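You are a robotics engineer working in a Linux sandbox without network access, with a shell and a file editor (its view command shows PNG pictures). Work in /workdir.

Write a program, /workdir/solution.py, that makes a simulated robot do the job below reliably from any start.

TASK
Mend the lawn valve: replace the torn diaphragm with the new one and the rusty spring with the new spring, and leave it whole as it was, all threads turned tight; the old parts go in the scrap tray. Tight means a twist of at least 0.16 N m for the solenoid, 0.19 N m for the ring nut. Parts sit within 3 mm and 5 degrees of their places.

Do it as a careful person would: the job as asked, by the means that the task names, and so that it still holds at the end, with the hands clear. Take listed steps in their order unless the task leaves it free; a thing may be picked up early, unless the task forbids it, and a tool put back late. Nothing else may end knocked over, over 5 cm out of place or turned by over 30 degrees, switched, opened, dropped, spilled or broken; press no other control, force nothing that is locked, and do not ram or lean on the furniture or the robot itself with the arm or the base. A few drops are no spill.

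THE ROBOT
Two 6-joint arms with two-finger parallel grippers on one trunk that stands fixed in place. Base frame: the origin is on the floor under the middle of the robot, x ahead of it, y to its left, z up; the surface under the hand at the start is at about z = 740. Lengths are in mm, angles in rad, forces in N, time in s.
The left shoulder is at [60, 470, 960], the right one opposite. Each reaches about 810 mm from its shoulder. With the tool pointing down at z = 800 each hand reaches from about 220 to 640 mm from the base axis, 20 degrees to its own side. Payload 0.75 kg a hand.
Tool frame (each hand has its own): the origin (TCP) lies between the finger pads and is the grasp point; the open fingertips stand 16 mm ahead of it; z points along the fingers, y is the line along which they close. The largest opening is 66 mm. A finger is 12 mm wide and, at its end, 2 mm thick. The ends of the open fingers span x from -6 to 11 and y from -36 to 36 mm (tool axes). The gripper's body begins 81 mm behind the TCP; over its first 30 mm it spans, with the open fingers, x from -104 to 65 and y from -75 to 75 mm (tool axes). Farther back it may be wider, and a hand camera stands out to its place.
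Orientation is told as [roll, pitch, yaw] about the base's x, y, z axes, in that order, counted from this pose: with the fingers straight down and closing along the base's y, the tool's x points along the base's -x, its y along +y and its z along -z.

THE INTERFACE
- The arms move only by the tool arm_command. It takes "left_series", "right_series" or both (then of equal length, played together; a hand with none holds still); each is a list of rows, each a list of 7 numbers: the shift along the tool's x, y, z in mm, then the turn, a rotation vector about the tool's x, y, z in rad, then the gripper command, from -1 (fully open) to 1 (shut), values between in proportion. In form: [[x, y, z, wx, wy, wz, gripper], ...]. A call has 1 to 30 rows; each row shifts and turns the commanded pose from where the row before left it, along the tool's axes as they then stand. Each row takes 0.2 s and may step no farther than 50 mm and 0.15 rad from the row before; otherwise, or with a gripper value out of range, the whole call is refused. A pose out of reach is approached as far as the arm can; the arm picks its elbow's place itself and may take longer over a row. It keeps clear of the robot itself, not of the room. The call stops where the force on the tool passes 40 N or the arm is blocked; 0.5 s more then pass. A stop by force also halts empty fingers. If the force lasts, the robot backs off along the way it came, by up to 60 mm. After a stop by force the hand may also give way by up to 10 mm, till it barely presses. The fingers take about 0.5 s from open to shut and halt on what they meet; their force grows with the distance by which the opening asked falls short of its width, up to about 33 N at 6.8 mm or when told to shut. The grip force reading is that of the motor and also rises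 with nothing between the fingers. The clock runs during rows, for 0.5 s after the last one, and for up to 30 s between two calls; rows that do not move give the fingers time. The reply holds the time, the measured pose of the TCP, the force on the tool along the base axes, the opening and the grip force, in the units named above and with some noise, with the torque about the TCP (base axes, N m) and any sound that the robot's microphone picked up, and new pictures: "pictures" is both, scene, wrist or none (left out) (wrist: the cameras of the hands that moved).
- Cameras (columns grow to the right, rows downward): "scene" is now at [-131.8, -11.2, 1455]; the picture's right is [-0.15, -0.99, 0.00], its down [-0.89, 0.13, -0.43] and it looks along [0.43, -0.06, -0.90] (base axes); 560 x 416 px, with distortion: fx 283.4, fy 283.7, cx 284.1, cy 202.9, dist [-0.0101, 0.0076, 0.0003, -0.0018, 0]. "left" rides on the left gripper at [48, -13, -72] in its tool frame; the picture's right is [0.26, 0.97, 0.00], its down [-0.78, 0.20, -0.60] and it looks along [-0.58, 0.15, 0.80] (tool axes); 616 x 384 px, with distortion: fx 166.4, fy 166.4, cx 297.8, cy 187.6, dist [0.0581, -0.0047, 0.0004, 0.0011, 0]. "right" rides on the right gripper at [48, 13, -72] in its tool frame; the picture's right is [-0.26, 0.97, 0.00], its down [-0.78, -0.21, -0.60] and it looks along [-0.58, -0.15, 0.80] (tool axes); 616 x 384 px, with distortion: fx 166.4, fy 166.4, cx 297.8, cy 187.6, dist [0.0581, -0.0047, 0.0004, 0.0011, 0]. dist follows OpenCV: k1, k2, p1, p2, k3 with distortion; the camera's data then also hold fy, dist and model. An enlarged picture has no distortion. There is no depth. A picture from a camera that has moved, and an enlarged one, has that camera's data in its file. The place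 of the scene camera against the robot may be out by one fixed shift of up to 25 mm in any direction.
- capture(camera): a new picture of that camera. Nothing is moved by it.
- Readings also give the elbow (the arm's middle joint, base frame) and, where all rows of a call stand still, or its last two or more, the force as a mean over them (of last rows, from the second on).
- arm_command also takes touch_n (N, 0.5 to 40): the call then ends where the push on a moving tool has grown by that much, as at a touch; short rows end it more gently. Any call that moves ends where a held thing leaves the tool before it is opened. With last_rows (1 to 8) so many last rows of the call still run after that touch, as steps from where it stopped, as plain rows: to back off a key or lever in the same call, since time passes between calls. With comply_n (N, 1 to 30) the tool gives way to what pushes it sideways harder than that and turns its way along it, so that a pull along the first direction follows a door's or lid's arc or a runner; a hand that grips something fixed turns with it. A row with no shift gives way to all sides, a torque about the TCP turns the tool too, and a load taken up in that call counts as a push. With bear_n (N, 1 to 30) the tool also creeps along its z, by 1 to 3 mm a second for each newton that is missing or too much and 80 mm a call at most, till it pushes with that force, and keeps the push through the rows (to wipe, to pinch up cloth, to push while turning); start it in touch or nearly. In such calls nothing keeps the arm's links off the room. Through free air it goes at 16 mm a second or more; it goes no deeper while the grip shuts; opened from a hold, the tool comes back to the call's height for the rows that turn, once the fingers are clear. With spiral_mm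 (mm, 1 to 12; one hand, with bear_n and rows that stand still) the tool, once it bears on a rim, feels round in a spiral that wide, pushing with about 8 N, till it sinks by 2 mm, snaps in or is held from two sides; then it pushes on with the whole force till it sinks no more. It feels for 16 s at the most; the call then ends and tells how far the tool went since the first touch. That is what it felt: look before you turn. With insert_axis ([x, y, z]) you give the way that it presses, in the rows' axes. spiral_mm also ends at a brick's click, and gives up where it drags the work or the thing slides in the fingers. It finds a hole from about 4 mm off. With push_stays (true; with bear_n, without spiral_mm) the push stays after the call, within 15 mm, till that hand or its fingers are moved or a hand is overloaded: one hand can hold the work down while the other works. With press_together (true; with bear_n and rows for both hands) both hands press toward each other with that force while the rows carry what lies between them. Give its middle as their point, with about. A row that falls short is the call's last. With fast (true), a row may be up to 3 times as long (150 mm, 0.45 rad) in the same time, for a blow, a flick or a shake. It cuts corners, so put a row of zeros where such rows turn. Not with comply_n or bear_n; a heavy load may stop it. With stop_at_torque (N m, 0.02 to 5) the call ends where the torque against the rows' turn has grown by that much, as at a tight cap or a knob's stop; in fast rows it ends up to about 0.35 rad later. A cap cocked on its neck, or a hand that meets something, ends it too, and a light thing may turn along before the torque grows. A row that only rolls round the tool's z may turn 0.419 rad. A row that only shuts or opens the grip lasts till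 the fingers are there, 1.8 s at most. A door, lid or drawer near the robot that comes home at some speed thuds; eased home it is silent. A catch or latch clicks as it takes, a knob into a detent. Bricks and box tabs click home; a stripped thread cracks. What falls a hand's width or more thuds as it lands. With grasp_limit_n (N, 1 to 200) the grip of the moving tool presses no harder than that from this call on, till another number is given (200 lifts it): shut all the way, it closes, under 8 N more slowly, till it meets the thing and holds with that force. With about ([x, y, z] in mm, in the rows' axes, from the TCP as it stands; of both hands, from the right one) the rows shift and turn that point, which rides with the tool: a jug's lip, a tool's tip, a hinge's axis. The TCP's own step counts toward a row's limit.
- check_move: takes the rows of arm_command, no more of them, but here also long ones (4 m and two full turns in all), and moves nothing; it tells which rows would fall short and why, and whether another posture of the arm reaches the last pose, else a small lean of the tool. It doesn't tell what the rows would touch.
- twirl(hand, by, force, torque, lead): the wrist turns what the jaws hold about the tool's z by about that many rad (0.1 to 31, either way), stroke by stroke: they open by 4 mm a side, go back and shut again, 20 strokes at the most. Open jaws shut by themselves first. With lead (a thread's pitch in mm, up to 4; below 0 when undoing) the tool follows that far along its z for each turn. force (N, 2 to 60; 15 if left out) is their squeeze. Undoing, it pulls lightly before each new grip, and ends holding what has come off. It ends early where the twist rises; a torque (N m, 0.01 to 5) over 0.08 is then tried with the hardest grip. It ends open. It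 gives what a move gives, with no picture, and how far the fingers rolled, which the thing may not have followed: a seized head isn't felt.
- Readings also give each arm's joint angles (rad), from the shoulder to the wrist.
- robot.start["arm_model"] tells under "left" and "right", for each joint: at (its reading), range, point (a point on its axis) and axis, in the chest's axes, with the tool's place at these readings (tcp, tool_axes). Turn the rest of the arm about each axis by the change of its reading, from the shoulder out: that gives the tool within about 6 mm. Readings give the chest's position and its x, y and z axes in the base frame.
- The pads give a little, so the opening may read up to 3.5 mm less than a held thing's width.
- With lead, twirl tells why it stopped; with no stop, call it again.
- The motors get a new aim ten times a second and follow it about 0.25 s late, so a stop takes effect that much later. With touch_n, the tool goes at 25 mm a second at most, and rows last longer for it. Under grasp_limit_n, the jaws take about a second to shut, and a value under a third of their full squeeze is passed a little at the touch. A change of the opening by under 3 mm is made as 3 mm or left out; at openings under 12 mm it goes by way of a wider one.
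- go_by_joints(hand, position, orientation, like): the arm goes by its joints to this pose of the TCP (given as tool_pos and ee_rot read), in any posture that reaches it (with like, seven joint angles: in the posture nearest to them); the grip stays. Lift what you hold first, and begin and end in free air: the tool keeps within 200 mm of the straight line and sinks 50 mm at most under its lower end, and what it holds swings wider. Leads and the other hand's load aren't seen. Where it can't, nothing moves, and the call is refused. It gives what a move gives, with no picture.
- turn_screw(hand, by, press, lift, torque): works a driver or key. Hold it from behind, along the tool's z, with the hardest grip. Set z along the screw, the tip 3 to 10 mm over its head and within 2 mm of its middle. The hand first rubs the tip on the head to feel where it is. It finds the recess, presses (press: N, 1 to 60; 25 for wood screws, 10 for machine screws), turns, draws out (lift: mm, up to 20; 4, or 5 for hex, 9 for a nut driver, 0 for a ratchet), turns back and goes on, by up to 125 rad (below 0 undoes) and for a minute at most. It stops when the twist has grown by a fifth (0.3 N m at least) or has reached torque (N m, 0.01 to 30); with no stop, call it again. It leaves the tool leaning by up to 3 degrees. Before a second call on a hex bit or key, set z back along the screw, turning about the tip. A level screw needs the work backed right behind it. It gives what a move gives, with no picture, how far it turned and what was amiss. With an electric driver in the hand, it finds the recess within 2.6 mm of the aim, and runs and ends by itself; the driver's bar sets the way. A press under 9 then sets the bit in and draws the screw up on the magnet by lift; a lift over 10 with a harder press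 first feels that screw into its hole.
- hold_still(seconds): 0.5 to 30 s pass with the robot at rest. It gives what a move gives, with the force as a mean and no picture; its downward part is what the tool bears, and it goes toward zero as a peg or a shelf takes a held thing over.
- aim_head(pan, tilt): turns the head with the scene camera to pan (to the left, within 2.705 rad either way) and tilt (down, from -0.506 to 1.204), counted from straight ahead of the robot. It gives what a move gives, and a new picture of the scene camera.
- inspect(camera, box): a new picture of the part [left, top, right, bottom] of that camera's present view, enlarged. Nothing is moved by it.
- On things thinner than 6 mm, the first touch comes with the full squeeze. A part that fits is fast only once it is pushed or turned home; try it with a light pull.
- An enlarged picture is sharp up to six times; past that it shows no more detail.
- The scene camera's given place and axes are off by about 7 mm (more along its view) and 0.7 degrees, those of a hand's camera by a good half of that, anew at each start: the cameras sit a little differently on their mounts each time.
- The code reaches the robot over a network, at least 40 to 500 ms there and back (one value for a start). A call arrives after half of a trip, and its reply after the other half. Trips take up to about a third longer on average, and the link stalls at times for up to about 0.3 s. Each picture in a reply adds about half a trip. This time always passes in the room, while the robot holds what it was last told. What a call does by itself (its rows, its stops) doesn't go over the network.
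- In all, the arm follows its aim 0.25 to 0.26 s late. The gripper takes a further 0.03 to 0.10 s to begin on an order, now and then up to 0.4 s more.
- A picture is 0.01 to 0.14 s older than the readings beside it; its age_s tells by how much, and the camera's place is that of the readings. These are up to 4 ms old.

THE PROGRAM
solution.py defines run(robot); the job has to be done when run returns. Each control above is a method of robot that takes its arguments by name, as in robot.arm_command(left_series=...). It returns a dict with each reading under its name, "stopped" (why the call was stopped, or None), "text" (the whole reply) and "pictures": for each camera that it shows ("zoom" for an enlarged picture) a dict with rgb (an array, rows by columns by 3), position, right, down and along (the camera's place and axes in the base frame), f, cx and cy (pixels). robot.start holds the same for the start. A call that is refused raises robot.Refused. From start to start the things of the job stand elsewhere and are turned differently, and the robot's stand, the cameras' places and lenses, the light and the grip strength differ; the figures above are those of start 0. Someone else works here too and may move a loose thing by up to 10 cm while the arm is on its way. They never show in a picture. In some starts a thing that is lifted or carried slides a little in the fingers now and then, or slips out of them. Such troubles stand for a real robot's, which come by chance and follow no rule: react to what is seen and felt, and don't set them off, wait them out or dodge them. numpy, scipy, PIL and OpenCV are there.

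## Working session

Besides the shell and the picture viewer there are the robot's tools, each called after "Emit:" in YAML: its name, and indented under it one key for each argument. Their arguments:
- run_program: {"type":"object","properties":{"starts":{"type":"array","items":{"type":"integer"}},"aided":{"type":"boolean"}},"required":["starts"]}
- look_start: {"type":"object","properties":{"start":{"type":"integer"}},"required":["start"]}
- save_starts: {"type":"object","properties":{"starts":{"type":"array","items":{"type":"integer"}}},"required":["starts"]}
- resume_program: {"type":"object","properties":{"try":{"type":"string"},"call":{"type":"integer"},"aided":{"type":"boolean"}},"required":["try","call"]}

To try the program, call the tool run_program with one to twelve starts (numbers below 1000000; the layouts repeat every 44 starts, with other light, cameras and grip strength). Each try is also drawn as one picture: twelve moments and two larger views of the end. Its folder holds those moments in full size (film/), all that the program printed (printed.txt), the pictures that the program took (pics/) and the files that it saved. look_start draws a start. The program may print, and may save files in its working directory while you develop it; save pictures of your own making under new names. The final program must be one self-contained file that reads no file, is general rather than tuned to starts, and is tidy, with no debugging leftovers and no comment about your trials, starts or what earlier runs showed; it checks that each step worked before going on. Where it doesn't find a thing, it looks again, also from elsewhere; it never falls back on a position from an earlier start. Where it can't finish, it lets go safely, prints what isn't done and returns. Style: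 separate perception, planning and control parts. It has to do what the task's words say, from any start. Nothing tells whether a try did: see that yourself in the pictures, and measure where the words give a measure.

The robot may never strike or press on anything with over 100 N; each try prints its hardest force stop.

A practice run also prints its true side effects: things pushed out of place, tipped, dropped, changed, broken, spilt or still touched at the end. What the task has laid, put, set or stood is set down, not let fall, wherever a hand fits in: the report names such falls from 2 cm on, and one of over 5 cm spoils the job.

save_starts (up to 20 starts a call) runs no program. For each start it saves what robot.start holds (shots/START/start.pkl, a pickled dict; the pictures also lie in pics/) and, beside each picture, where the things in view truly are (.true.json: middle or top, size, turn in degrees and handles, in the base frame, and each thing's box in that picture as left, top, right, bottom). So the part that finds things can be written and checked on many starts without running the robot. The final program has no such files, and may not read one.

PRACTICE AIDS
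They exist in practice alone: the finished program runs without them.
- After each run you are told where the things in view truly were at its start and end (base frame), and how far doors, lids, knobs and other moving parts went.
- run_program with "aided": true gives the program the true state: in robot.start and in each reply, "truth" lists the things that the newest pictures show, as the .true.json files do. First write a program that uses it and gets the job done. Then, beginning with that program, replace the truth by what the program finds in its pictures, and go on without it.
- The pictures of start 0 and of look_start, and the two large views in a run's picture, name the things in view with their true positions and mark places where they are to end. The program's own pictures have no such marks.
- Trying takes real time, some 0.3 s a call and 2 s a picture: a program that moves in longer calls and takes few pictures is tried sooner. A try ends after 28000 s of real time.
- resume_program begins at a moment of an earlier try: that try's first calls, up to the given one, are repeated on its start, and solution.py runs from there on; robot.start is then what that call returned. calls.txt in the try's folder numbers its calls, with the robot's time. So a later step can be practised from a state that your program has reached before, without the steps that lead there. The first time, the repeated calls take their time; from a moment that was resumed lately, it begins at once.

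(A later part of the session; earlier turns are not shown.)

Emit:
run_program:
  starts: [68,24,55,74,65,11,30,73]
  aided: true

```text
start 68: the program ran to its end; ended at 1189 s after 1019 calls; force stops 0; side effects: none; picture: runs/046_start68/film.png
truly, at the start (base frame, mm): lawn valve body middle [450.0, 124.0, 775.0], turned -79.0 degrees; new diaphragm middle [437.0, 350.0, 758.0], turned 46.0 degrees; new spring middle [539.0, 323.0, 750.0], turned -123.0 degrees; valve bonnet middle [450.0, 124.0, 823.0], turned -79.0 degrees; solenoid middle [450.0, 124.0, 856.0], turned -79.0 degrees; ring nut middle [450.0, 124.0, 810.0], turned -79.0 degrees; scrap top [479.0, -247.0, 744.0], turned -117.0 degrees; valve spares board middle [459.0, 359.0, 744.0], turned -125.0 degrees; diffuser middle [310.0, -100.0, 752.0], turned -79.0 degrees; scrap tray middle [479.0, -247.0, 754.0], turned -117.0 degrees
truly, at the end (base frame, mm): lawn valve body middle [450.0, 124.0, 775.0], turned -79.0 degrees; new diaphragm middle [449.0, 123.0, 810.0], turned 64.0 degrees; new spring middle [337.0, 60.0, 750.0], turned -55.0 degrees; valve bonnet middle [302.0, 177.0, 759.0], turned -131.0 degrees; solenoid middle [302.0, 177.0, 792.0], turned -131.0 degrees; ring nut middle [302.0, 177.0, 750.0], turned 48.0 degrees; torn diaphragm middle [486.0, -216.0, 753.0], turned -171.0 degrees; rusty spring middle [460.0, -277.0, 755.0], turned 176.0 degrees; scrap top [480.0, -249.0, 744.0], turned -117.0 degrees; valve spares board middle [459.0, 359.0, 744.0], turned -125.0 degrees; diffuser middle [510.0, -420.0, 752.0], turned -4.0 degrees; scrap tray middle [480.0, -249.0, 754.0], turned -117.0 degrees; carbon mini cartridge middle [630.0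, -460.0, 783.0], turned 10.0 degrees; diffuser middle [310.0, -100.0, 752.0], turned -79.0 degrees
not done ['put in the new spring (it does not come to an end)', 'put the bonnet back', 'screw the ring nut tight', 'turn the solenoid tight', 'check the closed valve']

start 24: the program ran to its end; ended at 1284 s after 1222 calls; force stops 0; side effects: none; picture: runs/046_start24/film.png
truly, at the start (base frame, mm): lawn valve body middle [450.0, 124.0, 775.0], turned -79.0 degrees; new diaphragm middle [437.0, 350.0, 758.0], turned 46.0 degrees; new spring middle [539.0, 323.0, 750.0], turned -123.0 degrees; valve bonnet middle [450.0, 124.0, 823.0], turned -79.0 degrees; solenoid middle [450.0, 124.0, 856.0], turned -79.0 degrees; ring nut middle [450.0, 124.0, 810.0], turned -79.0 degrees; scrap top [479.0, -247.0, 744.0], turned -117.0 degrees; diffuser middle [310.0, -100.0, 752.0], turned -79.0 degrees; valve spares board middle [459.0, 359.0, 744.0], turned -125.0 degrees; scrap tray middle [479.0, -247.0, 754.0], turned -117.0 degrees
truly, at the end (base frame, mm): lawn valve body middle [449.0, 124.0, 775.0], turned -79.0 degrees; new diaphragm middle [449.0, 124.0, 810.0], turned 67.0 degrees; new spring middle [336.0, 61.0, 750.0], turned -55.0 degrees; valve bonnet middle [303.0, 179.0, 759.0], turned -130.0 degrees; solenoid middle [303.0, 179.0, 792.0], turned -130.0 degrees; ring nut middle [303.0, 178.0, 750.0], turned 50.0 degrees; torn diaphragm middle [482.0, -204.0, 753.0], turned -177.0 degrees; rusty spring middle [461.0, -262.0, 755.0], turned -179.0 degrees; scrap top [476.0, -235.0, 744.0], turned -113.0 degrees; valve spares board middle [459.0, 359.0, 744.0], turned -125.0 degrees; diffuser middle [510.0, -420.0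, 752.0], turned -4.0 degrees; scrap tray middle [476.0, -235.0, 754.0], turned -113.0 degrees; carbon mini cartridge middle [630.0, -460.0, 783.0], turned 10.0 degrees; diffuser middle [310.0, -100.0, 752.0], turned -79.0 degrees
not done ['put in the new spring (it does not come to an end)', 'put the bonnet back', 'screw the ring nut tight', 'turn the solenoid tight', 'check the closed valve']

start 55: the program ran to its end; ended at 784 s after 587 calls; force stops 0; side effects: none; picture: runs/046_start55/film.png
truly, at the start (base frame, mm): lawn valve body middle [364.0, 81.0, 775.0], turned -130.0 degrees; new diaphragm middle [453.0, 273.0, 756.0], turned -144.0 degrees; new spring middle [400.0, 244.0, 750.0], turned -168.0 degrees; valve bonnet middle [364.0, 81.0, 823.0], turned -130.0 degrees; solenoid middle [364.0, 81.0, 856.0], turned -130.0 degrees; ring nut middle [364.0, 81.0, 810.0], turned -130.0 degrees; scrap top [332.0, -247.0, 744.0], turned -76.0 degrees; diffuser middle [260.0, -100.0, 752.0], turned -79.0 degrees; scrap tray middle [332.0, -247.0, 754.0], turned -76.0 degrees; valve spares board middle [376.0, 351.0, 744.0], turned -82.0 degrees; diffuser middle [460.0, -420.0, 752.0], turned -4.0 degrees; leaflet middle [694.0, 46.0, 873.0], turned -82.0 degrees
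truly, at the end (base frame, mm): lawn valve body middle [365.0, 81.0, 775.0], turned -130.0 degrees; new spring middle [365.0, 81.0, 815.0], turned -16.0 degrees; valve bonnet middle [365.0, 81.0, 823.0], turned -137.0 degrees; solenoid middle [365.0, 81.0, 856.0], turned -137.0 degrees; ring nut middle [365.0, 81.0, 810.0], turned -35.0 degrees; torn diaphragm middle [309.0, -222.0, 753.0], turned 164.0 degrees; rusty spring middle [335.0, -279.0, 755.0], turned -95.0 degrees; scrap top [332.0, -244.0, 744.0], turned -76.0 degrees; valve spares board middle [376.0, 351.0, 744.0], turned -82.0 degrees; diffuser middle [460.0, -420.0, 752.0], turned -4.0 degrees; scrap tray middle [332.0, -244.0, 754.0], turned -76.0 degrees; carbon mini cartridge middle [580.0, -460.0, 783.0], turned 10.0 degrees; diffuser middle [260.0, -100.0, 752.0], turned -79.0 degrees
not done []

start 74: the program ran to its end; ended at 991 s after 627 calls; force stops 0; side effects: none; picture: runs/046_start74/film.png
truly, at the start (base frame, mm): lawn valve body middle [488.0, 124.0, 775.0], turned -32.0 degrees; new diaphragm middle [496.0, 349.0, 756.0], turned 95.0 degrees; new spring middle [357.0, 394.0, 750.0], turned 71.0 degrees; valve bonnet middle [488.0, 124.0, 823.0], turned -32.0 degrees; solenoid middle [488.0, 124.0, 856.0], turned -32.0 degrees; ring nut middle [488.0, 124.0, 810.0], turned -32.0 degrees; scrap top [382.0, -281.0, 744.0], turned -77.0 degrees; diffuser middle [310.0, -100.0, 752.0], turned -79.0 degrees; valve spares board middle [454.0, 434.0, 744.0], turned -111.0 degrees; scrap tray middle [382.0, -281.0, 754.0], turned -77.0 degrees
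truly, at the end (base frame, mm): lawn valve body middle [488.0, 124.0, 775.0], turned -32.0 degrees; new diaphragm middle [487.0, 124.0, 809.0], turned 0.0 degrees; new spring middle [487.0, 124.0, 815.0], turned -50.0 degrees; valve bonnet middle [488.0, 124.0, 823.0], turned -37.0 degrees; solenoid middle [488.0, 124.0, 856.0], turned -38.0 degrees; ring nut middle [488.0, 124.0, 810.0], turned 77.0 degrees; torn diaphragm middle [359.0, -250.0, 754.0], turned -7.0 degrees; rusty spring middle [377.0, -311.0, 755.0], turned -8.0 degrees; scrap top [383.0, -276.0, 744.0], turned -77.0 degrees; valve spares board middle [454.0, 434.0, 744.0], turned -111.0 degrees; diffuser middle [510.0, -420.0, 752.0], turned -4.0 degrees; scrap tray middle [383.0, -276.0, 754.0], turned -77.0 degrees; carbon mini cartridge middle [630.0, -460.0, 783.0], turned 10.0 degrees; diffuser middle [310.0, -100.0, 752.0], turned -79.0 degrees
Trying again: the bonnet slipped out of the fingers.
not done []

start 65: the program ran to its end; ended at 638 s after 578 calls; force stops 0; side effects: none; picture: runs/046_start65/film.png
truly, at the start (base frame, mm): lawn valve body middle [482.0, 200.0, 775.0], turned -72.0 degrees; new diaphragm middle [445.0, 387.0, 758.0], turned -66.0 degrees; new spring middle [531.0, 444.0, 760.0], turned -28.0 degrees; valve bonnet middle [482.0, 200.0, 823.0], turned -72.0 degrees; solenoid middle [482.0, 200.0, 856.0], turned -72.0 degrees; ring nut middle [482.0, 200.0, 810.0], turned -72.0 degrees; scrap top [423.0, -154.0, 744.0], turned -58.0 degrees; diffuser middle [360.0, 0.0, 752.0], turned -79.0 degrees; scrap tray middle [423.0, -154.0, 754.0], turned -58.0 degrees; valve spares board middle [505.0, 462.0, 744.0], turned -96.0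 degrees; diffuser middle [560.0, -320.0, 752.0], turned -4.0 degrees
truly, at the end (base frame, mm): lawn valve body middle [482.0, 200.0, 775.0], turned -72.0 degrees; new diaphragm middle [482.0, 200.0, 809.0], turned -39.0 degrees; valve bonnet middle [482.0, 200.0, 823.0], turned -68.0 degrees; solenoid middle [482.0, 200.0, 856.0], turned -68.0 degrees; ring nut middle [482.0, 200.0, 810.0], turned 40.0 degrees; torn diaphragm middle [402.0, -124.0, 754.0], turned -129.0 degrees; rusty spring middle [445.0, -178.0, 755.0], turned -156.0 degrees; scrap top [428.0, -150.0, 744.0], turned -60.0 degrees; valve spares board middle [505.0, 462.0, 744.0], turned -96.0 degrees; diffuser middle [560.0, -320.0, 752.0], turned -4.0 degrees; scrap tray middle [428.0, -150.0, 754.0], turned -60.0 degrees; carbon mini cartridge middle [680.0, -360.0, 783.0], turned 10.0 degrees
not done []

start 11: the program ran to its end; ended at 663 s after 555 calls; force stops 0; side effects: none; picture: runs/046_start11/film.png
truly, at the start (base frame, mm): lawn valve body middle [364.0, 81.0, 775.0], turned -130.0 degrees; new diaphragm middle [453.0, 272.0, 756.0], turned -144.0 degrees; new spring middle [400.0, 244.0, 750.0], turned -168.0 degrees; valve bonnet middle [364.0, 81.0, 823.0], turned -130.0 degrees; solenoid middle [364.0, 81.0, 856.0], turned -130.0 degrees; ring nut middle [364.0, 81.0, 810.0], turned -130.0 degrees; scrap top [332.0, -247.0, 744.0], turned -76.0 degrees; diffuser middle [260.0, -100.0, 752.0], turned -79.0 degrees; scrap tray middle [332.0, -247.0, 754.0], turned -76.0 degrees; valve spares board middle [376.0, 351.0, 744.0], turned -82.0 degrees; leaflet middle [694.0, 46.0, 873.0], turned -82.0 degrees; diffuser middle [460.0, -420.0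, 752.0], turned -4.0 degrees
truly, at the end (base frame, mm): lawn valve body middle [364.0, 81.0, 775.0], turned -130.0 degrees; new spring middle [365.0, 81.0, 815.0], turned 3.0 degrees; valve bonnet middle [365.0, 80.0, 823.0], turned -126.0 degrees; solenoid middle [365.0, 80.0, 856.0], turned -126.0 degrees; ring nut middle [364.0, 81.0, 810.0], turned -16.0 degrees; torn diaphragm middle [316.0, -220.0, 754.0], turned 169.0 degrees; rusty spring middle [338.0, -279.0, 755.0], turned -98.0 degrees; scrap top [334.0, -244.0, 744.0], turned -76.0 degrees; valve spares board middle [376.0, 351.0, 744.0], turned -82.0 degrees; diffuser middle [460.0, -420.0, 752.0], turned -4.0 degrees; scrap tray middle [334.0, -244.0, 754.0], turned -76.0 degrees; carbon mini cartridge middle [580.0, -460.0, 783.0], turned 10.0 degrees; diffuser middle [260.0, -100.0, 752.0], turned -79.0 degrees
not done []

start 30: the program ran to its end; ended at 788 s after 611 calls; force stops 0; side effects: none; picture: runs/046_start30/film.png
truly, at the start (base frame, mm): lawn valve body middle [488.0, 124.0, 775.0], turned -32.0 degrees; new diaphragm middle [496.0, 350.0, 756.0], turned 95.0 degrees; new spring middle [357.0, 394.0, 750.0], turned 71.0 degrees; valve bonnet middle [488.0, 124.0, 823.0], turned -32.0 degrees; solenoid middle [488.0, 124.0, 856.0], turned -32.0 degrees; ring nut middle [488.0, 124.0, 810.0], turned -32.0 degrees; scrap top [383.0, -281.0, 744.0], turned -77.0 degrees; diffuser middle [310.0, -100.0, 752.0], turned -79.0 degrees; scrap tray middle [383.0, -281.0, 754.0], turned -77.0 degrees; leaflet middle [752.0, 43.0, 873.0], turned -89.0 degrees; valve spares board middle [454.0, 434.0, 744.0], turned -111.0 degrees
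truly, at the end (base frame, mm): lawn valve body middle [487.0, 125.0, 775.0], turned -32.0 degrees; new diaphragm middle [487.0, 125.0, 809.0], turned 3.0 degrees; new spring middle [486.0, 125.0, 815.0], turned -55.0 degrees; valve bonnet middle [487.0, 125.0, 823.0], turned -39.0 degrees; solenoid middle [487.0, 125.0, 856.0], turned -39.0 degrees; ring nut middle [487.0, 125.0, 810.0], turned 67.0 degrees; torn diaphragm middle [362.0, -246.0, 754.0], turned 4.0 degrees; rusty spring middle [382.0, -307.0, 755.0], turned -8.0 degrees; scrap top [384.0, -272.0, 744.0], turned -78.0 degrees; valve spares board middle [454.0, 434.0, 744.0], turned -111.0 degrees; diffuser middle [510.0, -420.0, 752.0], turned -4.0 degrees; scrap tray middle [384.0, -272.0, 754.0], turned -78.0 degrees; carbon mini cartridge middle [630.0, -460.0, 783.0], turned 10.0 degrees; diffuser middle [310.0, -100.0, 752.0], turned -79.0 degrees
not done []

start 73: the program ran to its end; ended at 898 s after 699 calls; force stops 0; side effects: none; picture: runs/046_start73/film.png
truly, at the start (base frame, mm): lawn valve body middle [462.0, 27.0, 775.0], turned -81.0 degrees; new diaphragm middle [460.0, 309.0, 758.0], turned -12.0 degrees; new spring middle [372.0, 393.0, 751.0], turned -10.0 degrees; valve bonnet middle [462.0, 27.0, 823.0], turned -81.0 degrees; solenoid middle [462.0, 27.0, 856.0], turned -81.0 degrees; ring nut middle [462.0, 27.0, 810.0], turned -81.0 degrees; scrap top [499.0, -333.0, 744.0], turned -75.0 degrees; diffuser middle [360.0, -150.0, 752.0], turned -79.0 degrees; valve spares board middle [509.0, 371.0, 744.0], turned -87.0 degrees
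truly, at the end (base frame, mm): lawn valve body middle [435.0, 56.0, 775.0], turned -81.0 degrees; valve bonnet middle [435.0, 56.0, 823.0], turned -76.0 degrees; solenoid middle [435.0, 56.0, 856.0], turned -75.0 degrees; ring nut middle [435.0, 56.0, 810.0], turned 46.0 degrees; torn diaphragm middle [492.0, -366.0, 754.0], turned -144.0 degrees; rusty spring middle [477.0, -306.0, 755.0], turned 165.0 degrees; scrap top [499.0, -333.0, 744.0], turned -75.0 degrees; valve spares board middle [509.0, 371.0, 744.0], turned -87.0 degrees; scrap tray middle [499.0, -333.0, 754.0], turned -75.0 degrees; diffuser middle [560.0, -470.0, 752.0], turned -4.0 degrees; diffuser middle [360.0, -150.0, 752.0], turned -79.0 degrees; carbon mini cartridge middle [680.0, -510.0, 783.0], turned 10.0 degrees
not done []
```

```bash
cd /workdir && cat src/g_job.py
```

```text
# ======================================================================== control: the job

NOMINAL_BENCH = 740.0
TRAVEL_HEIGHT = 190.0
ON_AXIS = PAD * [0, 0, 1]
# The twist to be read at the wrist (N m): well over what is asked, since the reading includes the joint's friction.
NUT_TORQUE = 0.6
SOLENOID_TORQUE = 0.4


class Job:
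    def __init__(self, robot):
        self.link = Link(robot)
        self.head = Head(self.link)
        self.hands = [Hand(self.link, side) for side in ('left', 'right')]
        self.out = list(self.hands)       # the hands that are over the bench
        self.bench = self.worker = None

    @property
    def level(self):
        return self.bench.level if self.bench else NOMINAL_BENCH

    def other(self, hand):
        return self.hands[hand is self.hands[0]]

    def holder(self):
        return next((hand for hand in self.hands if hand.hold), None)

    # ---- getting about

    def rise(self, hand):
        here = hand.pose()
        if here.p[2] < self.level + TRAVEL_HEIGHT - 15:
            hand.move(Pose(at_height(here.p, self.level + TRAVEL_HEIGHT), here.R))

    def go_home(self, hand):
        if hand in self.out:
            self.rise(hand)
            hand.move(hand.down(np.array([300, hand.shoulder[1], self.level + 260])), step=42)
            self.out.remove(hand)

    def travel(self, hand, tool, height=TRAVEL_HEIGHT):
        """Go over everything on the bench to above a pose."""
        self.go_home(self.other(hand))
        self.out = [hand]
        self.rise(hand)
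        if not hand.hold:
            hand.rebase()
        hand.move(Pose(at_height(tool.p, self.level + height), tool.R), step=30 if hand.hold else 42)

    def travel_toward(self, hand, place, height):
        """Go as near to above a place as the hand gets pointing down."""
        distance = np.clip(apart(place, hand.shoulder), 230, 555)
        self.travel(hand, hand.down(hand.shoulder + distance * heading(hand.bearing(place))), height)

    # ---- looking for things

    def look_round(self, hand, place):
        self.travel_toward(hand, place, 230)
        for angle in (0, 2.1, -2.1):
            hand.roll_to(angle)
            yield hand, [hand.look()]

    def lookouts(self, near=None):
        """Cameras, each with its pictures, from one viewpoint after another: near a place, from the head, then all over."""
        if near is not None:
            hand = min(self.hands, key=lambda h: apart(near, h.shoulder) - 100 * (h in self.out))
            yield from self.look_round(hand, near)
        for hand in self.hands:
            self.go_home(hand)
        self.head.aim(0, 0.95)
        yield self.head, [self.head.look(corners([390, y, self.level], [240, 200, 0])) for y in (20, 400, -360)]
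        for hand, side in zip(self.hands, (1, -1)):
            for x, y in ((250, 300), (270, 80), (450, 250), (330, 500)):
                yield from self.look_round(hand, np.array([x, y * side, 0]))

    def locate(self, part):
        """Make sure that it is known where a part is."""
        bench, near = self.bench, self.bench.hints.get(part)
        if part in bench.places or part in bench.inside or self.holder():
            return
        if near is not None and apart(near, bench.valve.p) < 90 and self.find_in_valve(part):
            return
        for eye, views in self.lookouts(near):
            for place in [p for p in patches(views, part, self.level) if not bench.is_taken(p, part)][:3 * len(views)]:
                if self.find_at(eye, part, Pose(place)):
                    return
        bench.mistaken.clear()
        raise Lost(f'the {part.name} is nowhere to be seen')

    def find_at(self, eye, part, guess):
        view = eye.look(corners(middle_of(part, guess), part.radius + 22))
        found = fit_part([view], part, guess, 18)
        pose = grounded(view, part, found.pose, self.level)
        if is_convincing(view, part, found) and not self.bench.is_taken(middle_of(part, pose), part):
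            self.bench.places[part] = pose
        return part in self.bench.places

    def find_in_valve(self, part):
        """Look into the valve from two sides for a part that sits in its seat or lies awry on the valve."""
        hand = self.worker
        hand.opening = part.opening
        if hand not in self.out or apart(hand.pose().p, self.bench.valve.p) > 15:
            self.over_valve(part)
        hand.move(hover(self.at_valve(part, part.seat + 5), part), step=15)
        self.recheck_valve()
        seat = self.bench.in_valve(part.seat)
        views = self.two_looks(hand, part, seat, -np.copysign(1.6, hand.aim[5]))
        found = fit_in_valve(views, part, seat)
        if found.share < 0.5 or not has_look(views[0], part, found.pose, True):
            return False
        if is_seated(part, found.pose, seat):
            self.bench.inside.append(part)
        else:
            self.bench.places[part] = found.pose
        return True

    def find_tray(self):
        for _, views in self.lookouts(self.bench.tray and self.bench.tray.p):
            for view in views:
                for tray in oblongs(view, red, TRAY, self.level):
                    if view.sees(tray.at(corners(0, TRAY * [1, 1, 0]))).mean() > 0.7:
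                        self.bench.tray = tray
                        return
        raise Trouble('the scrap tray is nowhere to be seen')

    def find_valve(self):
        for eye, views in self.lookouts(self.bench.valve.p):
            for guess in [guess for view in views for guess in oblongs(view, grey, PLATE, self.level)[:2]]:
                if apart(guess.p, self.bench.valve.p) < 220:
                    found = fit_plate(eye.look(guess.at(corners(0, PLATE + 20))), guess, 20)
                    if found.share > 0.6:
                        self.bench.valve = found.pose
                        return
        raise Trouble('the valve is nowhere to be seen')

    # ---- getting its bearings

    def whole_valve_from(self, eye, guesses):
        for guess in guesses:
            found = fit_whole_valve(eye.look(guess.at(corners(UP * 30, PLATE + [35, 35, 25]))), guess)
            if found.share > 0.65 and found.pose.tilt < 0.2:
                return found.pose
        return None

    def valve_in_scene(self):
        for pan, tilt in ((0, 0.95), (0, 0.7), (0.4, 0.95), (-0.4, 0.95)):
            valve = self.whole_valve_from(self.head, oblongs(self.head.aim(pan, tilt), grey, PLATE, self.level)[:3])
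            if valve:
                return valve
        raise Trouble('the valve is nowhere to be seen')

    def introduce(self, hand, guess):
        """Let a hand find its camera's mount from its fingers, and its tilt from the valve. Returns the valve as it sees it."""
        self.travel_toward(hand, guess.p, 230)
        calibrated = False
        for angle in (0, 0.8, -0.8, 1.6, -1.6):
            hand.roll_to(angle)
            calibrated = calibrated or hand.calibrate()
            valve = calibrated and (self.whole_valve_from(hand, [guess])
                                    or self.whole_valve_from(hand, oblongs(hand.look(), grey, PLATE, self.level)[:2]))
            if valve:
                seen = hand.pose().inverse() @ valve
                hand.level_by(valve.axis)
                return upright(hand.pose() @ seen)
        raise Trouble(f'the {hand.side} hand cannot make out ' + ('the valve' if calibrated else 'its fingers'))

    def get_bearings(self):
        for hand in self.hands:
            self.go_home(hand)
        in_scene = guess = self.valve_in_scene()
        self.bench = None
        for hand in sorted(self.hands, key=lambda h: apart(h.shoulder, in_scene.p)):
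            valve = self.introduce(hand, upright(guess))
            self.bench = self.bench or Bench(valve)
            guess = self.bench.valve
            hand.shift = hand.shift + guess.p - valve.p
            for angle in (0, 2.1, -2.1):
                hand.roll_to(angle)
                self.bench.note_bare(hand.look())
        self.head.shift = self.head.shift + guess.p - in_scene.p
        left, right = (apart(hand.shoulder, guess.p) for hand in self.hands)
        self.worker = self.hands[bool(left > UPRIGHT_REACH and right < left)]
        return True

    def sight_worker(self):
        """Refine the working hand's tilt and camera from two pictures of the valve taken half a turn apart."""
        hand, bench = self.worker, self.bench
        self.over_valve(BONNET)
        hand.move(self.at_valve(BONNET, VALVE_HEIGHT + 24 - BONNET.pinch, ON_AXIS))
        angle = np.clip(hand.aim[5] % np.pi, 0.45, 2.7)
        views = []
        for roll in sorted((angle, angle - np.pi), key=lambda a: abs(a - hand.aim[5])):
            hand.roll_to(roll)
            views.append(hand.look(bench.valve.at(np.vstack([corners(0, PLATE + 8), UP * (VALVE_HEIGHT + 25)]))))
        plates = [fit_freely(view, plate_shape, bench.valve) for view in views]
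        if min(plate.share for plate in plates) < 0.6:
            raise Trouble('the valve is not where it was')
        seen = views[0].tool.inverse() @ Pose((plates[0].pose.p + plates[1].pose.p) / 2, plates[0].pose.R)
        hand.level_by(plates[0].pose.axis + plates[1].pose.axis)
        views = [hand.place_view(view) for view in views]
        cap = fit(views, cap_shape, upright(views[0].tool @ seen), (4, 2, 0.8), 10, 1e-4)
        places = [fit_plate(view, cap.pose, 4).pose.p for view in views]
        middle = np.mean(places, 0)
        if cap.share < 0.6 or apart(middle, cap.pose.p) > 4:
            raise Trouble('the solenoid is not where it belongs')
        hand.sight_in(np.mean([view.tool.local(p) for view, p in zip(views, places)], 0),
                      np.mean([view.tool.local(middle) for view in views], 0))
        bench.valve = Pose(middle, cap.pose.R)

    def draw_near(self):
        """Slide the valve a little toward the working arm where that would have to stretch for it."""
        hand = self.worker
        self.sight_worker()
        short = -hand.spare_reach(self.at_valve(NUT, NUT.seat, ON_AXIS))
        if short > -5:
            self.grip_to_turn(NUT, 0.0)
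            before = hand.pose().at(ON_AXIS)
            hand.draw(-heading(hand.bearing(before)) * min(short + 20, 36), ON_AXIS)
            self.bench.valve = self.bench.valve.shifted((hand.pose().at(ON_AXIS) - before) * [1, 1, 0])
            hand.grip(OPEN)
            self.sight_worker()
        return True

    def take_stock(self):
        self.find_tray()
        for part in SPARES:
            self.locate(part)
        return True

    # ---- at the valve

    def at_valve(self, part, height, pad=PAD):
        """The working hand's pose with the part, held or to be gripped, upright at this height on the valve's axis."""
        hand, valve = self.worker, self.bench.in_valve(height)
        if hand.hold:
            return Pose(valve.p, valve.R @ turn(UP * across_pipe(hand, valve))) @ hand.hold.pose.inverse()
        return gripping(part, valve, across_pipe(hand, valve), pad=pad)

    def see_valve(self, reach=5):
        """Look at the valve's plate from where the working hand is; tells whether it is still about there."""
        hand = self.worker
        view = hand.look(self.bench.valve.at(corners(0, PLATE + reach + 4)))
        if hand.hold:
            view.blockers += hulls_of(hand.hold.part, view.tool @ hand.hold.pose)
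        found = fit_plate(view, self.bench.valve, reach)
        if found.share > 0.6:
            self.bench.valve = found.pose
        return found.share > 0.6

    def recheck_valve(self):
        if not self.see_valve():
            raise Trouble('the valve is not where it was')

    def over_valve(self, part):
        for _ in range(3):
            self.travel(self.worker, self.at_valve(part, 0))
            if self.see_valve(10):
                return
            self.find_valve()
        raise Trouble('the valve cannot be made out from above')

    def close_in(self, part, angle=None):
        """Bring the open fingers round a part that sits in the valve; one that is to be turned, with the wrist at an angle.

        The empty hand only turns above the part, where the fingers cannot catch on its ribs."""
        hand, pad, clear = self.worker, PAD if angle is None else ON_AXIS, part.height - part.pinch + 9
        if hand.opening == 0:
            hand.grip(part.opening)
            hand.move(hand.pose().shifted(UP * (clear + 11)), step=15)
            hand.roll_to(hand.joints_for(self.at_valve(part, part.seat, pad))[5])
        else:
            hand.opening = part.opening
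            self.over_valve(part)
            hand.move(self.at_valve(part, part.seat + clear + 11, pad))
        self.recheck_valve()
        tool = self.at_valve(part, part.seat, pad)
        if angle is not None:
            tool = tool @ rolled(hand.joints_for(tool)[5] - angle)
            hand.roll_to(angle)
        hand.settle(tool.shifted(UP * clear), 1.0, 2.5, pad)
        hand.settle(tool, 0.9, 1.7, pad)

    def squeeze(self, hand, part, force=None):
        if abs(hand.grip(0, force or part.force) - part.width) > 3.5:
            width = hand.width
            hand.grip(part.opening)
            raise Trouble(f'the fingers closed to {width:.0f} mm, not on the {part.name}')

    def take_out(self, part):
        hand, bench = self.worker, self.bench
        self.close_in(part)
        bench.forget(part, bench.valve.p)
        self.squeeze(hand, part)
        self.note_hold(hand, part, bench.in_valve(part.seat))
        here = hand.pose()
        for rise in np.arange(10, part.entry - part.seat + 20, 10):
            hand.move(here.shifted(UP * rise), step=12)
            if hand.pose().p[2] - here.p[2] < rise - 14:
                hand.move(here, step=12)
                self.let_go(hand)
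                bench.forget(part, bench.valve.p)
                bench.undone -= 4 * (part is BONNET)
                raise Trouble(f'the {part.name} does not come out')
        self.rise(hand)
        self.check_hold(hand)

    def grip_to_turn(self, part, angle):
        self.close_in(part, angle)
        self.squeeze(self.worker, part)

    def turn_nut(self, action, *arguments, **options):
        """Let the hand that grips the nut do a turning action, and count how far it turns."""
        before = self.worker.joints()[5]
        result = action(*arguments, **options)
        self.bench.undone += self.worker.joints()[5] - before
        return result

    def unscrew_nut(self):
        hand, bench = self.worker, self.bench
        while bench.undone < NUT_THREAD + 1.5:
            self.grip_to_turn(bench.nut, -hand.ROLL_END)
            if not self.turn_nut(hand.roll, -2 * hand.ROLL_END, may_stop=True, stop_at_torque=0.8):
                raise Trouble('the ring nut sticks')
        hand.grip(OPEN)
        self.rise(hand)

    def insert(self, part):
        """Let the held part down into the valve; where it will not go, it is set aside to be gripped anew."""
        hand = self.worker
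        for offset in (0, 1.3, -1.3):
            self.over_valve(part)
            self.check_hold(hand)
            if not is_straight(hand.hold):
                return
            hand.move(self.at_valve(part, part.entry + 16), step=20)
            self.recheck_valve()
            foot, aside = hand.hold.pose.p, offset * heading(hand.pose().yaw)
            hand.settle(self.at_valve(part, part.entry + 4).shifted(aside), 0.6, 2.0, foot)
            if hand.lower(self.at_valve(part, part.seat - 1).shifted(aside), foot, steer=7) < 5:
                self.let_go(hand)
                self.bench.forget(part, self.bench.valve.p)
                return
            hand.move(self.at_valve(part, part.entry + 10), step=8)
        self.put_aside(hand, hand)
        raise Trouble(f'the {part.name} does not go in')

    # ---- picking up and setting down

    def note_hold(self, hand, part, pose):
        """The fingers have closed on a part that had this pose, and so have centred and straightened it between them."""
        local = hand.pose().inverse() @ pose
        axis, pinch = unit(local.axis * [1, 0, 1]), local.at(UP * part.pinch) * [1, 0, 1]
        if axis[2] > 0 and part in SPRINGS:
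            axis, pinch = -axis, local.at(UP * (part.height - part.pinch)) * [1, 0, 1]
        self.bench.forget(part, pose.p)
        hand.hold = Hold(part, Pose(pinch - axis * part.pinch, np.column_stack([np.cross([0, 1, 0], axis), [0, 1, 0], axis])))

    def check_hold(self, hand):
        part, held = hand.hold
        view = hand.look((hand.pose() @ held).at(corners(UP * part.height / 2, [part.radius + 5] * 2 + [part.height / 2 + 5])))
        found = fit_held(view, part, held, hand.width)
        if found.share > 0.5:
            hand.hold = Hold(part, found.pose)

    def two_looks(self, hand, part, pose, roll):
        box = corners(middle_of(part, pose), [part.radius + 18] * 2 + [part.height / 2 + 8])
        views = [hand.look(box)]
        if roll:
            hand.roll(-roll)
            views.append(hand.look(box))
        return views

    def best_grasp(self, hand, part, options):
        self.go_home(self.other(hand))
        for _, tool in options[:30]:
            if hand.can_take(Pose(at_height(tool.p, self.level + TRAVEL_HEIGHT), tool.R), hover(tool, part), tool):
                return tool
        return None

    def side_look(self, hand, part, tool):
        """A roll from which the hand, over a grasp, gets a second view of the part."""
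        above, room = hover(tool, part), Room(self.bench, part)
        for roll in (1.6, -1.6, 0.9, -0.9):
            aside = above @ rolled(roll)
            if (abs(hand.joints_for(above)[5] - roll) < hand.ROLL_END
                    and np.isfinite(room.crowding(aside))
                    and not DECK.hides((aside @ hand.mount).p, corners(tool.at(PAD), 0.6 * part.radius)).any()
                    and hand.can_take(above, aside)):
                return roll
        return 0

    def pick(self, part, liked):
        """Pick up a loose part, with the liked hand unless the other holds it much better.

        Where the part turns out to lie otherwise than was thought, only its place is put right."""
        bench, pose = self.bench, self.bench.places[part]
        options = {hand: grasps(hand, bench, part, pose) for hand in self.hands}
        able = sorted((hand for hand in self.hands if options[hand]),
                      key=lambda hand: options[hand][0][0] + (hand is not liked) * (1.2 if liked is self.worker else 9))
        hand, tool = next(((h, t) for h in able for t in [self.best_grasp(h, part, options[h])] if t), (None, None))
        bench.forget(part, pose.p)
        if not tool:
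            raise Trouble(f'neither hand can get at the {part.name}')
        hand.opening = part.opening
        if hand not in self.out or apart(hand.pose().p, hover(tool, part).p) > 40:
            self.travel(hand, hover(tool, part))
        roll = self.side_look(hand, part, tool)
        hand.move(hover(tool, part) @ rolled(roll), step=20)
        views = self.two_looks(hand, part, pose, roll)
        in_valve = apart(middle_of(part, pose), bench.valve.p) < 15
        found = fit_in_valve(views, part, pose) if in_valve else fit_part(views, part, pose, 26)
        if found.share < 0.5 or not has_look(views[0], part, found.pose, in_valve):
            bench.mistaken.append((part, pose.p))
            return
        shift = middle_of(part, found.pose) - middle_of(part, pose)
        axis = found.pose.axis * (np.sign(found.pose.axis @ pose.axis) if part in SPRINGS else 1)
        if norm(shift) > 6 or angle_between(axis, pose.axis) > 0.12:
            bench.places[part] = found.pose
            return
        tool = Pose(middle_of(part, found.pose), swing(pose.axis, axis)) @ tool.shifted(-middle_of(part, pose))
        hand.settle(tool.shifted(-tool.axis * (part.height - part.pinch + 9)), 1.5, 2.5)
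        hand.settle(tool, 0.8, 1.3)
        self.squeeze(hand, part)
        self.note_hold(hand, part, found.pose)
        hand.move(lifted(hand.pose(), part), step=12)
        self.rise(hand)
        self.check_hold(hand)

    def take(self, part, liked):
        if part in self.bench.inside:
            self.take_out(part)
        else:
            self.pick(part, liked)

    def let_go(self, hand):
        part, held = hand.hold
        self.bench.places[part], self.bench.facing[part], hand.hold = hand.pose() @ held, hand.pose().yaw, None
        hand.grip(part.opening)
        hand.move(hand.pose().shifted(UP * (part.height - part.pinch + 12)), step=12)

    def release_for(self, hand, place):
        self.go_home(self.other(hand))
        for tool in releases(hand, self.bench, place)[:12]:
            if hand.can_take(Pose(at_height(tool.p, self.level + TRAVEL_HEIGHT), tool.R), tool):
                return tool
        return None

    def set_down(self, hand, places, doubt):
        """Set the held part down at the first of the places that the hand gets at.

        It feels for the ground up to doubt mm under where that should be."""
        part = hand.hold.part
        self.rise(hand)
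        place, tool = next(((p, t) for p in places for t in [self.release_for(hand, p)] if t), (None, None))
        if not tool:
            raise Trouble(f'there is no place in reach for the {part.name}')
        self.bench.spoilt.append(place)
        resting = tool @ hand.hold.pose
        self.travel(hand, tool)
        hand.move(tool.shifted(UP * 35))
        self.check_hold(hand)
        tool, foot = resting @ hand.hold.pose.inverse(), hand.hold.pose.p
        hand.settle(tool.shifted(UP * 11), 3, 2.5, foot)
        if all(hand.lower(tool.shifted(-UP * doubt), foot) > doubt + leeway for leeway in (5, 8 + 2 * len(self.bench.spoilt))):
            raise Trouble(f'something is in the way of the {part.name}')
        self.let_go(hand)
        self.bench.places[part] = Pose(at_height(self.bench.places[part].p, resting.p[2]), resting.R)
        self.bench.spoilt.pop()

    def put_aside(self, hand, fetcher):
        self.set_down(hand, free_places(self.bench, hand.hold.part, hand, fetcher, self.other(hand))[:8], 9)

    def put_in_tray(self, hand):
        part = hand.hold.part
        self.find_tray()
        self.set_down(hand, tray_places(self.bench, hand), 3)
        self.look_again(hand, part)

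    def look_again(self, hand, part):
        """See whether a part and the tray are where they are thought to be."""
        pose = self.bench.places[part]
        self.find_tray()
        self.bench.forget(part, pose.p)
        if hand in self.out:
            self.find_at(hand, part, pose)

    # ---- the steps: each does the next thing that is needed, and tells whether it is complete

    def open_valve(self):
        self.locate(BONNET)
        place = self.bench.places.get(BONNET)
        if place and apart(place.p, self.bench.valve.p) > 75:
            return True
        if self.holder():
            self.put_aside(self.holder(), self.worker)
        elif BONNET in self.bench.inside and self.bench.undone < NUT_THREAD + 1.5:
            self.unscrew_nut()
        else:
            self.take(BONNET, self.worker)
        return False

    def scrap(self, part):
        self.locate(part)
        place, hand = self.bench.places.get(part), self.holder()
        if place and self.bench.in_tray(middle_of(part, place), 0.8 * part.radius):
            return True
        nearest = min(self.hands, key=lambda h: apart(h.shoulder, self.bench.tray.p))
        if not hand:
            self.take(part, nearest)
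        elif hand is nearest:
            self.put_in_tray(hand)
        else:
            self.put_aside(hand, nearest)
        return False

    def put_in(self, part):
        self.locate(part)
        hand = self.holder()
        if part in self.bench.inside:
            self.bench.undone = NUT_THREAD
            return True
        if not hand:
            self.take(part, self.worker)
        elif hand is self.worker and is_straight(hand.hold):
            self.insert(part)
        else:
            self.put_aside(hand, self.worker)
        return False

    def screw_down_nut(self):
        hand, bench, tight = self.worker, self.bench, False
        while not tight and bench.undone > -9:
            self.grip_to_turn(bench.nut, hand.ROLL_END)
            hand.move(hand.pose().shifted(-UP * 3), step=10)
            easy = min(bench.undone - 1.2, hand.aim[5] + hand.ROLL_END)
            free = easy <= 0 or self.turn_nut(hand.roll, easy, 0.3, may_stop=True, stop_at_torque=0.25)
            if not free or hand.aim[5] > 0.1 - hand.ROLL_END:
                tight = self.turn_nut(hand.screw_home, NUT_TORQUE, 0.025)
        hand.grip(OPEN)
        self.rise(hand)
        if not tight:
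            bench.undone = NUT_THREAD
            raise Trouble('the ring nut does not take its thread')
        if bench.undone > 3:
            self.unscrew_nut()
            bench.undone = NUT_THREAD
            raise Trouble('the ring nut binds before it is down')
        return True

    def seat_nut_anew(self):
        hand = self.worker
        self.grip_to_turn(NUT, 0.0)
        self.turn_nut(hand.roll, -2.0, may_stop=True, stop_at_torque=1.0)
        hand.grip(OPEN)
        self.rise(hand)
        self.screw_down_nut()

    def tighten_solenoid(self):
        """The solenoid takes a twist only while the nut clamps the bonnet, which otherwise turns along with it."""
        hand = self.worker
        for start, end in ((1.0, 0.75), (1.0, 0.75), (hand.ROLL_END, -hand.ROLL_END)):
            self.grip_to_turn(BONNET, start)
            tight = hand.screw_home(SOLENOID_TORQUE, 0.007, end)
            hand.grip(BONNET.opening)
            self.rise(hand)
            if tight:
                return True
            self.seat_nut_anew()
        raise Trouble('the solenoid does not get tight')

    def check_valve(self):
        self.bench.forget(BONNET, self.bench.valve.p)
        self.find_in_valve(BONNET)
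        if BONNET not in self.bench.inside:
            raise Trouble('the bonnet is not seen to sit right')
        return True

    def clear_hands(self):
        for hand in self.hands:
            self.go_home(hand)
        return True

    def steps(self):
        return [
            ('find the valve', self.get_bearings),
            ('find the spares and the scrap tray', self.take_stock),
            ('bring the valve within easy reach', self.draw_near),
            ('take off the ring nut and the bonnet', self.open_valve),
            ('scrap the rusty spring', self.scrap, OLD_SPRING),
            ('scrap the torn diaphragm', self.scrap, OLD_DIAPHRAGM),
            ('put in the new diaphragm', self.put_in, NEW_DIAPHRAGM),
            ('put in the new spring', self.put_in, NEW_SPRING),
            ('put the bonnet back', self.put_in, BONNET),
            ('screw the ring nut tight', self.screw_down_nut),
            ('turn the solenoid tight', self.tighten_solenoid),
            ('check the closed valve', self.check_valve),
            ('take the hands away', self.clear_hands),
        ]

    # ---- when things go wrong

    def back_off(self):
        for hand in list(self.out):
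            if not hand.hold and hand.opening == 0:
                hand.grip(min(hand.width + 16, OPEN))
            self.rise(hand)
            hand.rebase()

    def see_through(self, step, *arguments):
        """Repeat a step till it is complete, backing off after each trouble."""
        troubles, shaken = [], False
        for _ in range(24):
            try:
                if shaken:
                    self.back_off()
                shaken = False
                if step(*arguments):
                    return
            except (Trouble, self.link.robot.Refused) as trouble:
                if isinstance(trouble, Slip):
                    self.bench.forget(trouble.part, trouble.place)
                troubles, shaken = troubles + [trouble], True
                if len(troubles) > 4 or sum(isinstance(t, Lost) for t in troubles) > 1:
                    raise
                print(f'Trying again: {trouble}.')
        raise Trouble('it does not come to an end')

    def give_up(self):
        """Set down what is held, where there is room for it, and take the hands away."""
        for action in (self.back_off, self.empty_hands, self.empty_hands, self.back_off, self.clear_hands):
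            with suppress(Trouble, self.link.robot.Refused):
                action()

    def empty_hands(self):
        if self.holder():
            self.put_aside(self.holder(), self.holder())

    def do_all(self):
        """Work through the steps; returns those that are not done. A lost old part does not hold up the mending."""
        steps, not_done = self.steps(), []
        for number, (name, step, *arguments) in enumerate(steps):
            try:
                self.see_through(step, *arguments)
            except (Trouble, self.link.robot.Refused) as trouble:
                not_done.append(f'{name} ({trouble})')
                if not (isinstance(trouble, Lost) and step == self.scrap):
                    self.give_up()
                    return not_done + [later for later, *_ in steps[number + 1:-1]]
        return not_done


def run(robot):
    not_done = Job(robot).do_all()
    print('Not done: ' + '; '.join(not_done) + '.' if not_done else 'The valve is mended and the old parts are in the scrap tray.')
```

```bash
cd /workdir && grep -v plug runs/046_start68/log.txt | grep -n "STEP\|step" | head -30; grep -v plug runs/046_start68/log.txt | awk '/put_in.*new spring/{f=1} f' | head -150 | cut -c1-220
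```

```text
1:[   0    0] #### step 0 find the valve
8:[  27   37] #### step 1 find the spares and the scrap tray
16:[  42   49] #### step 2 bring the valve within easy reach
22:[  50   59] #### step 3 take off the ring nut and the bonnet
44:[ 141  181] #### step 4 scrap the rusty spring
73:[ 227  278] #### step 5 scrap the torn diaphragm
99:[ 308  372] #### step 6 put in the new diaphragm
118:[ 347  418] #### step 7 put in the new spring
```

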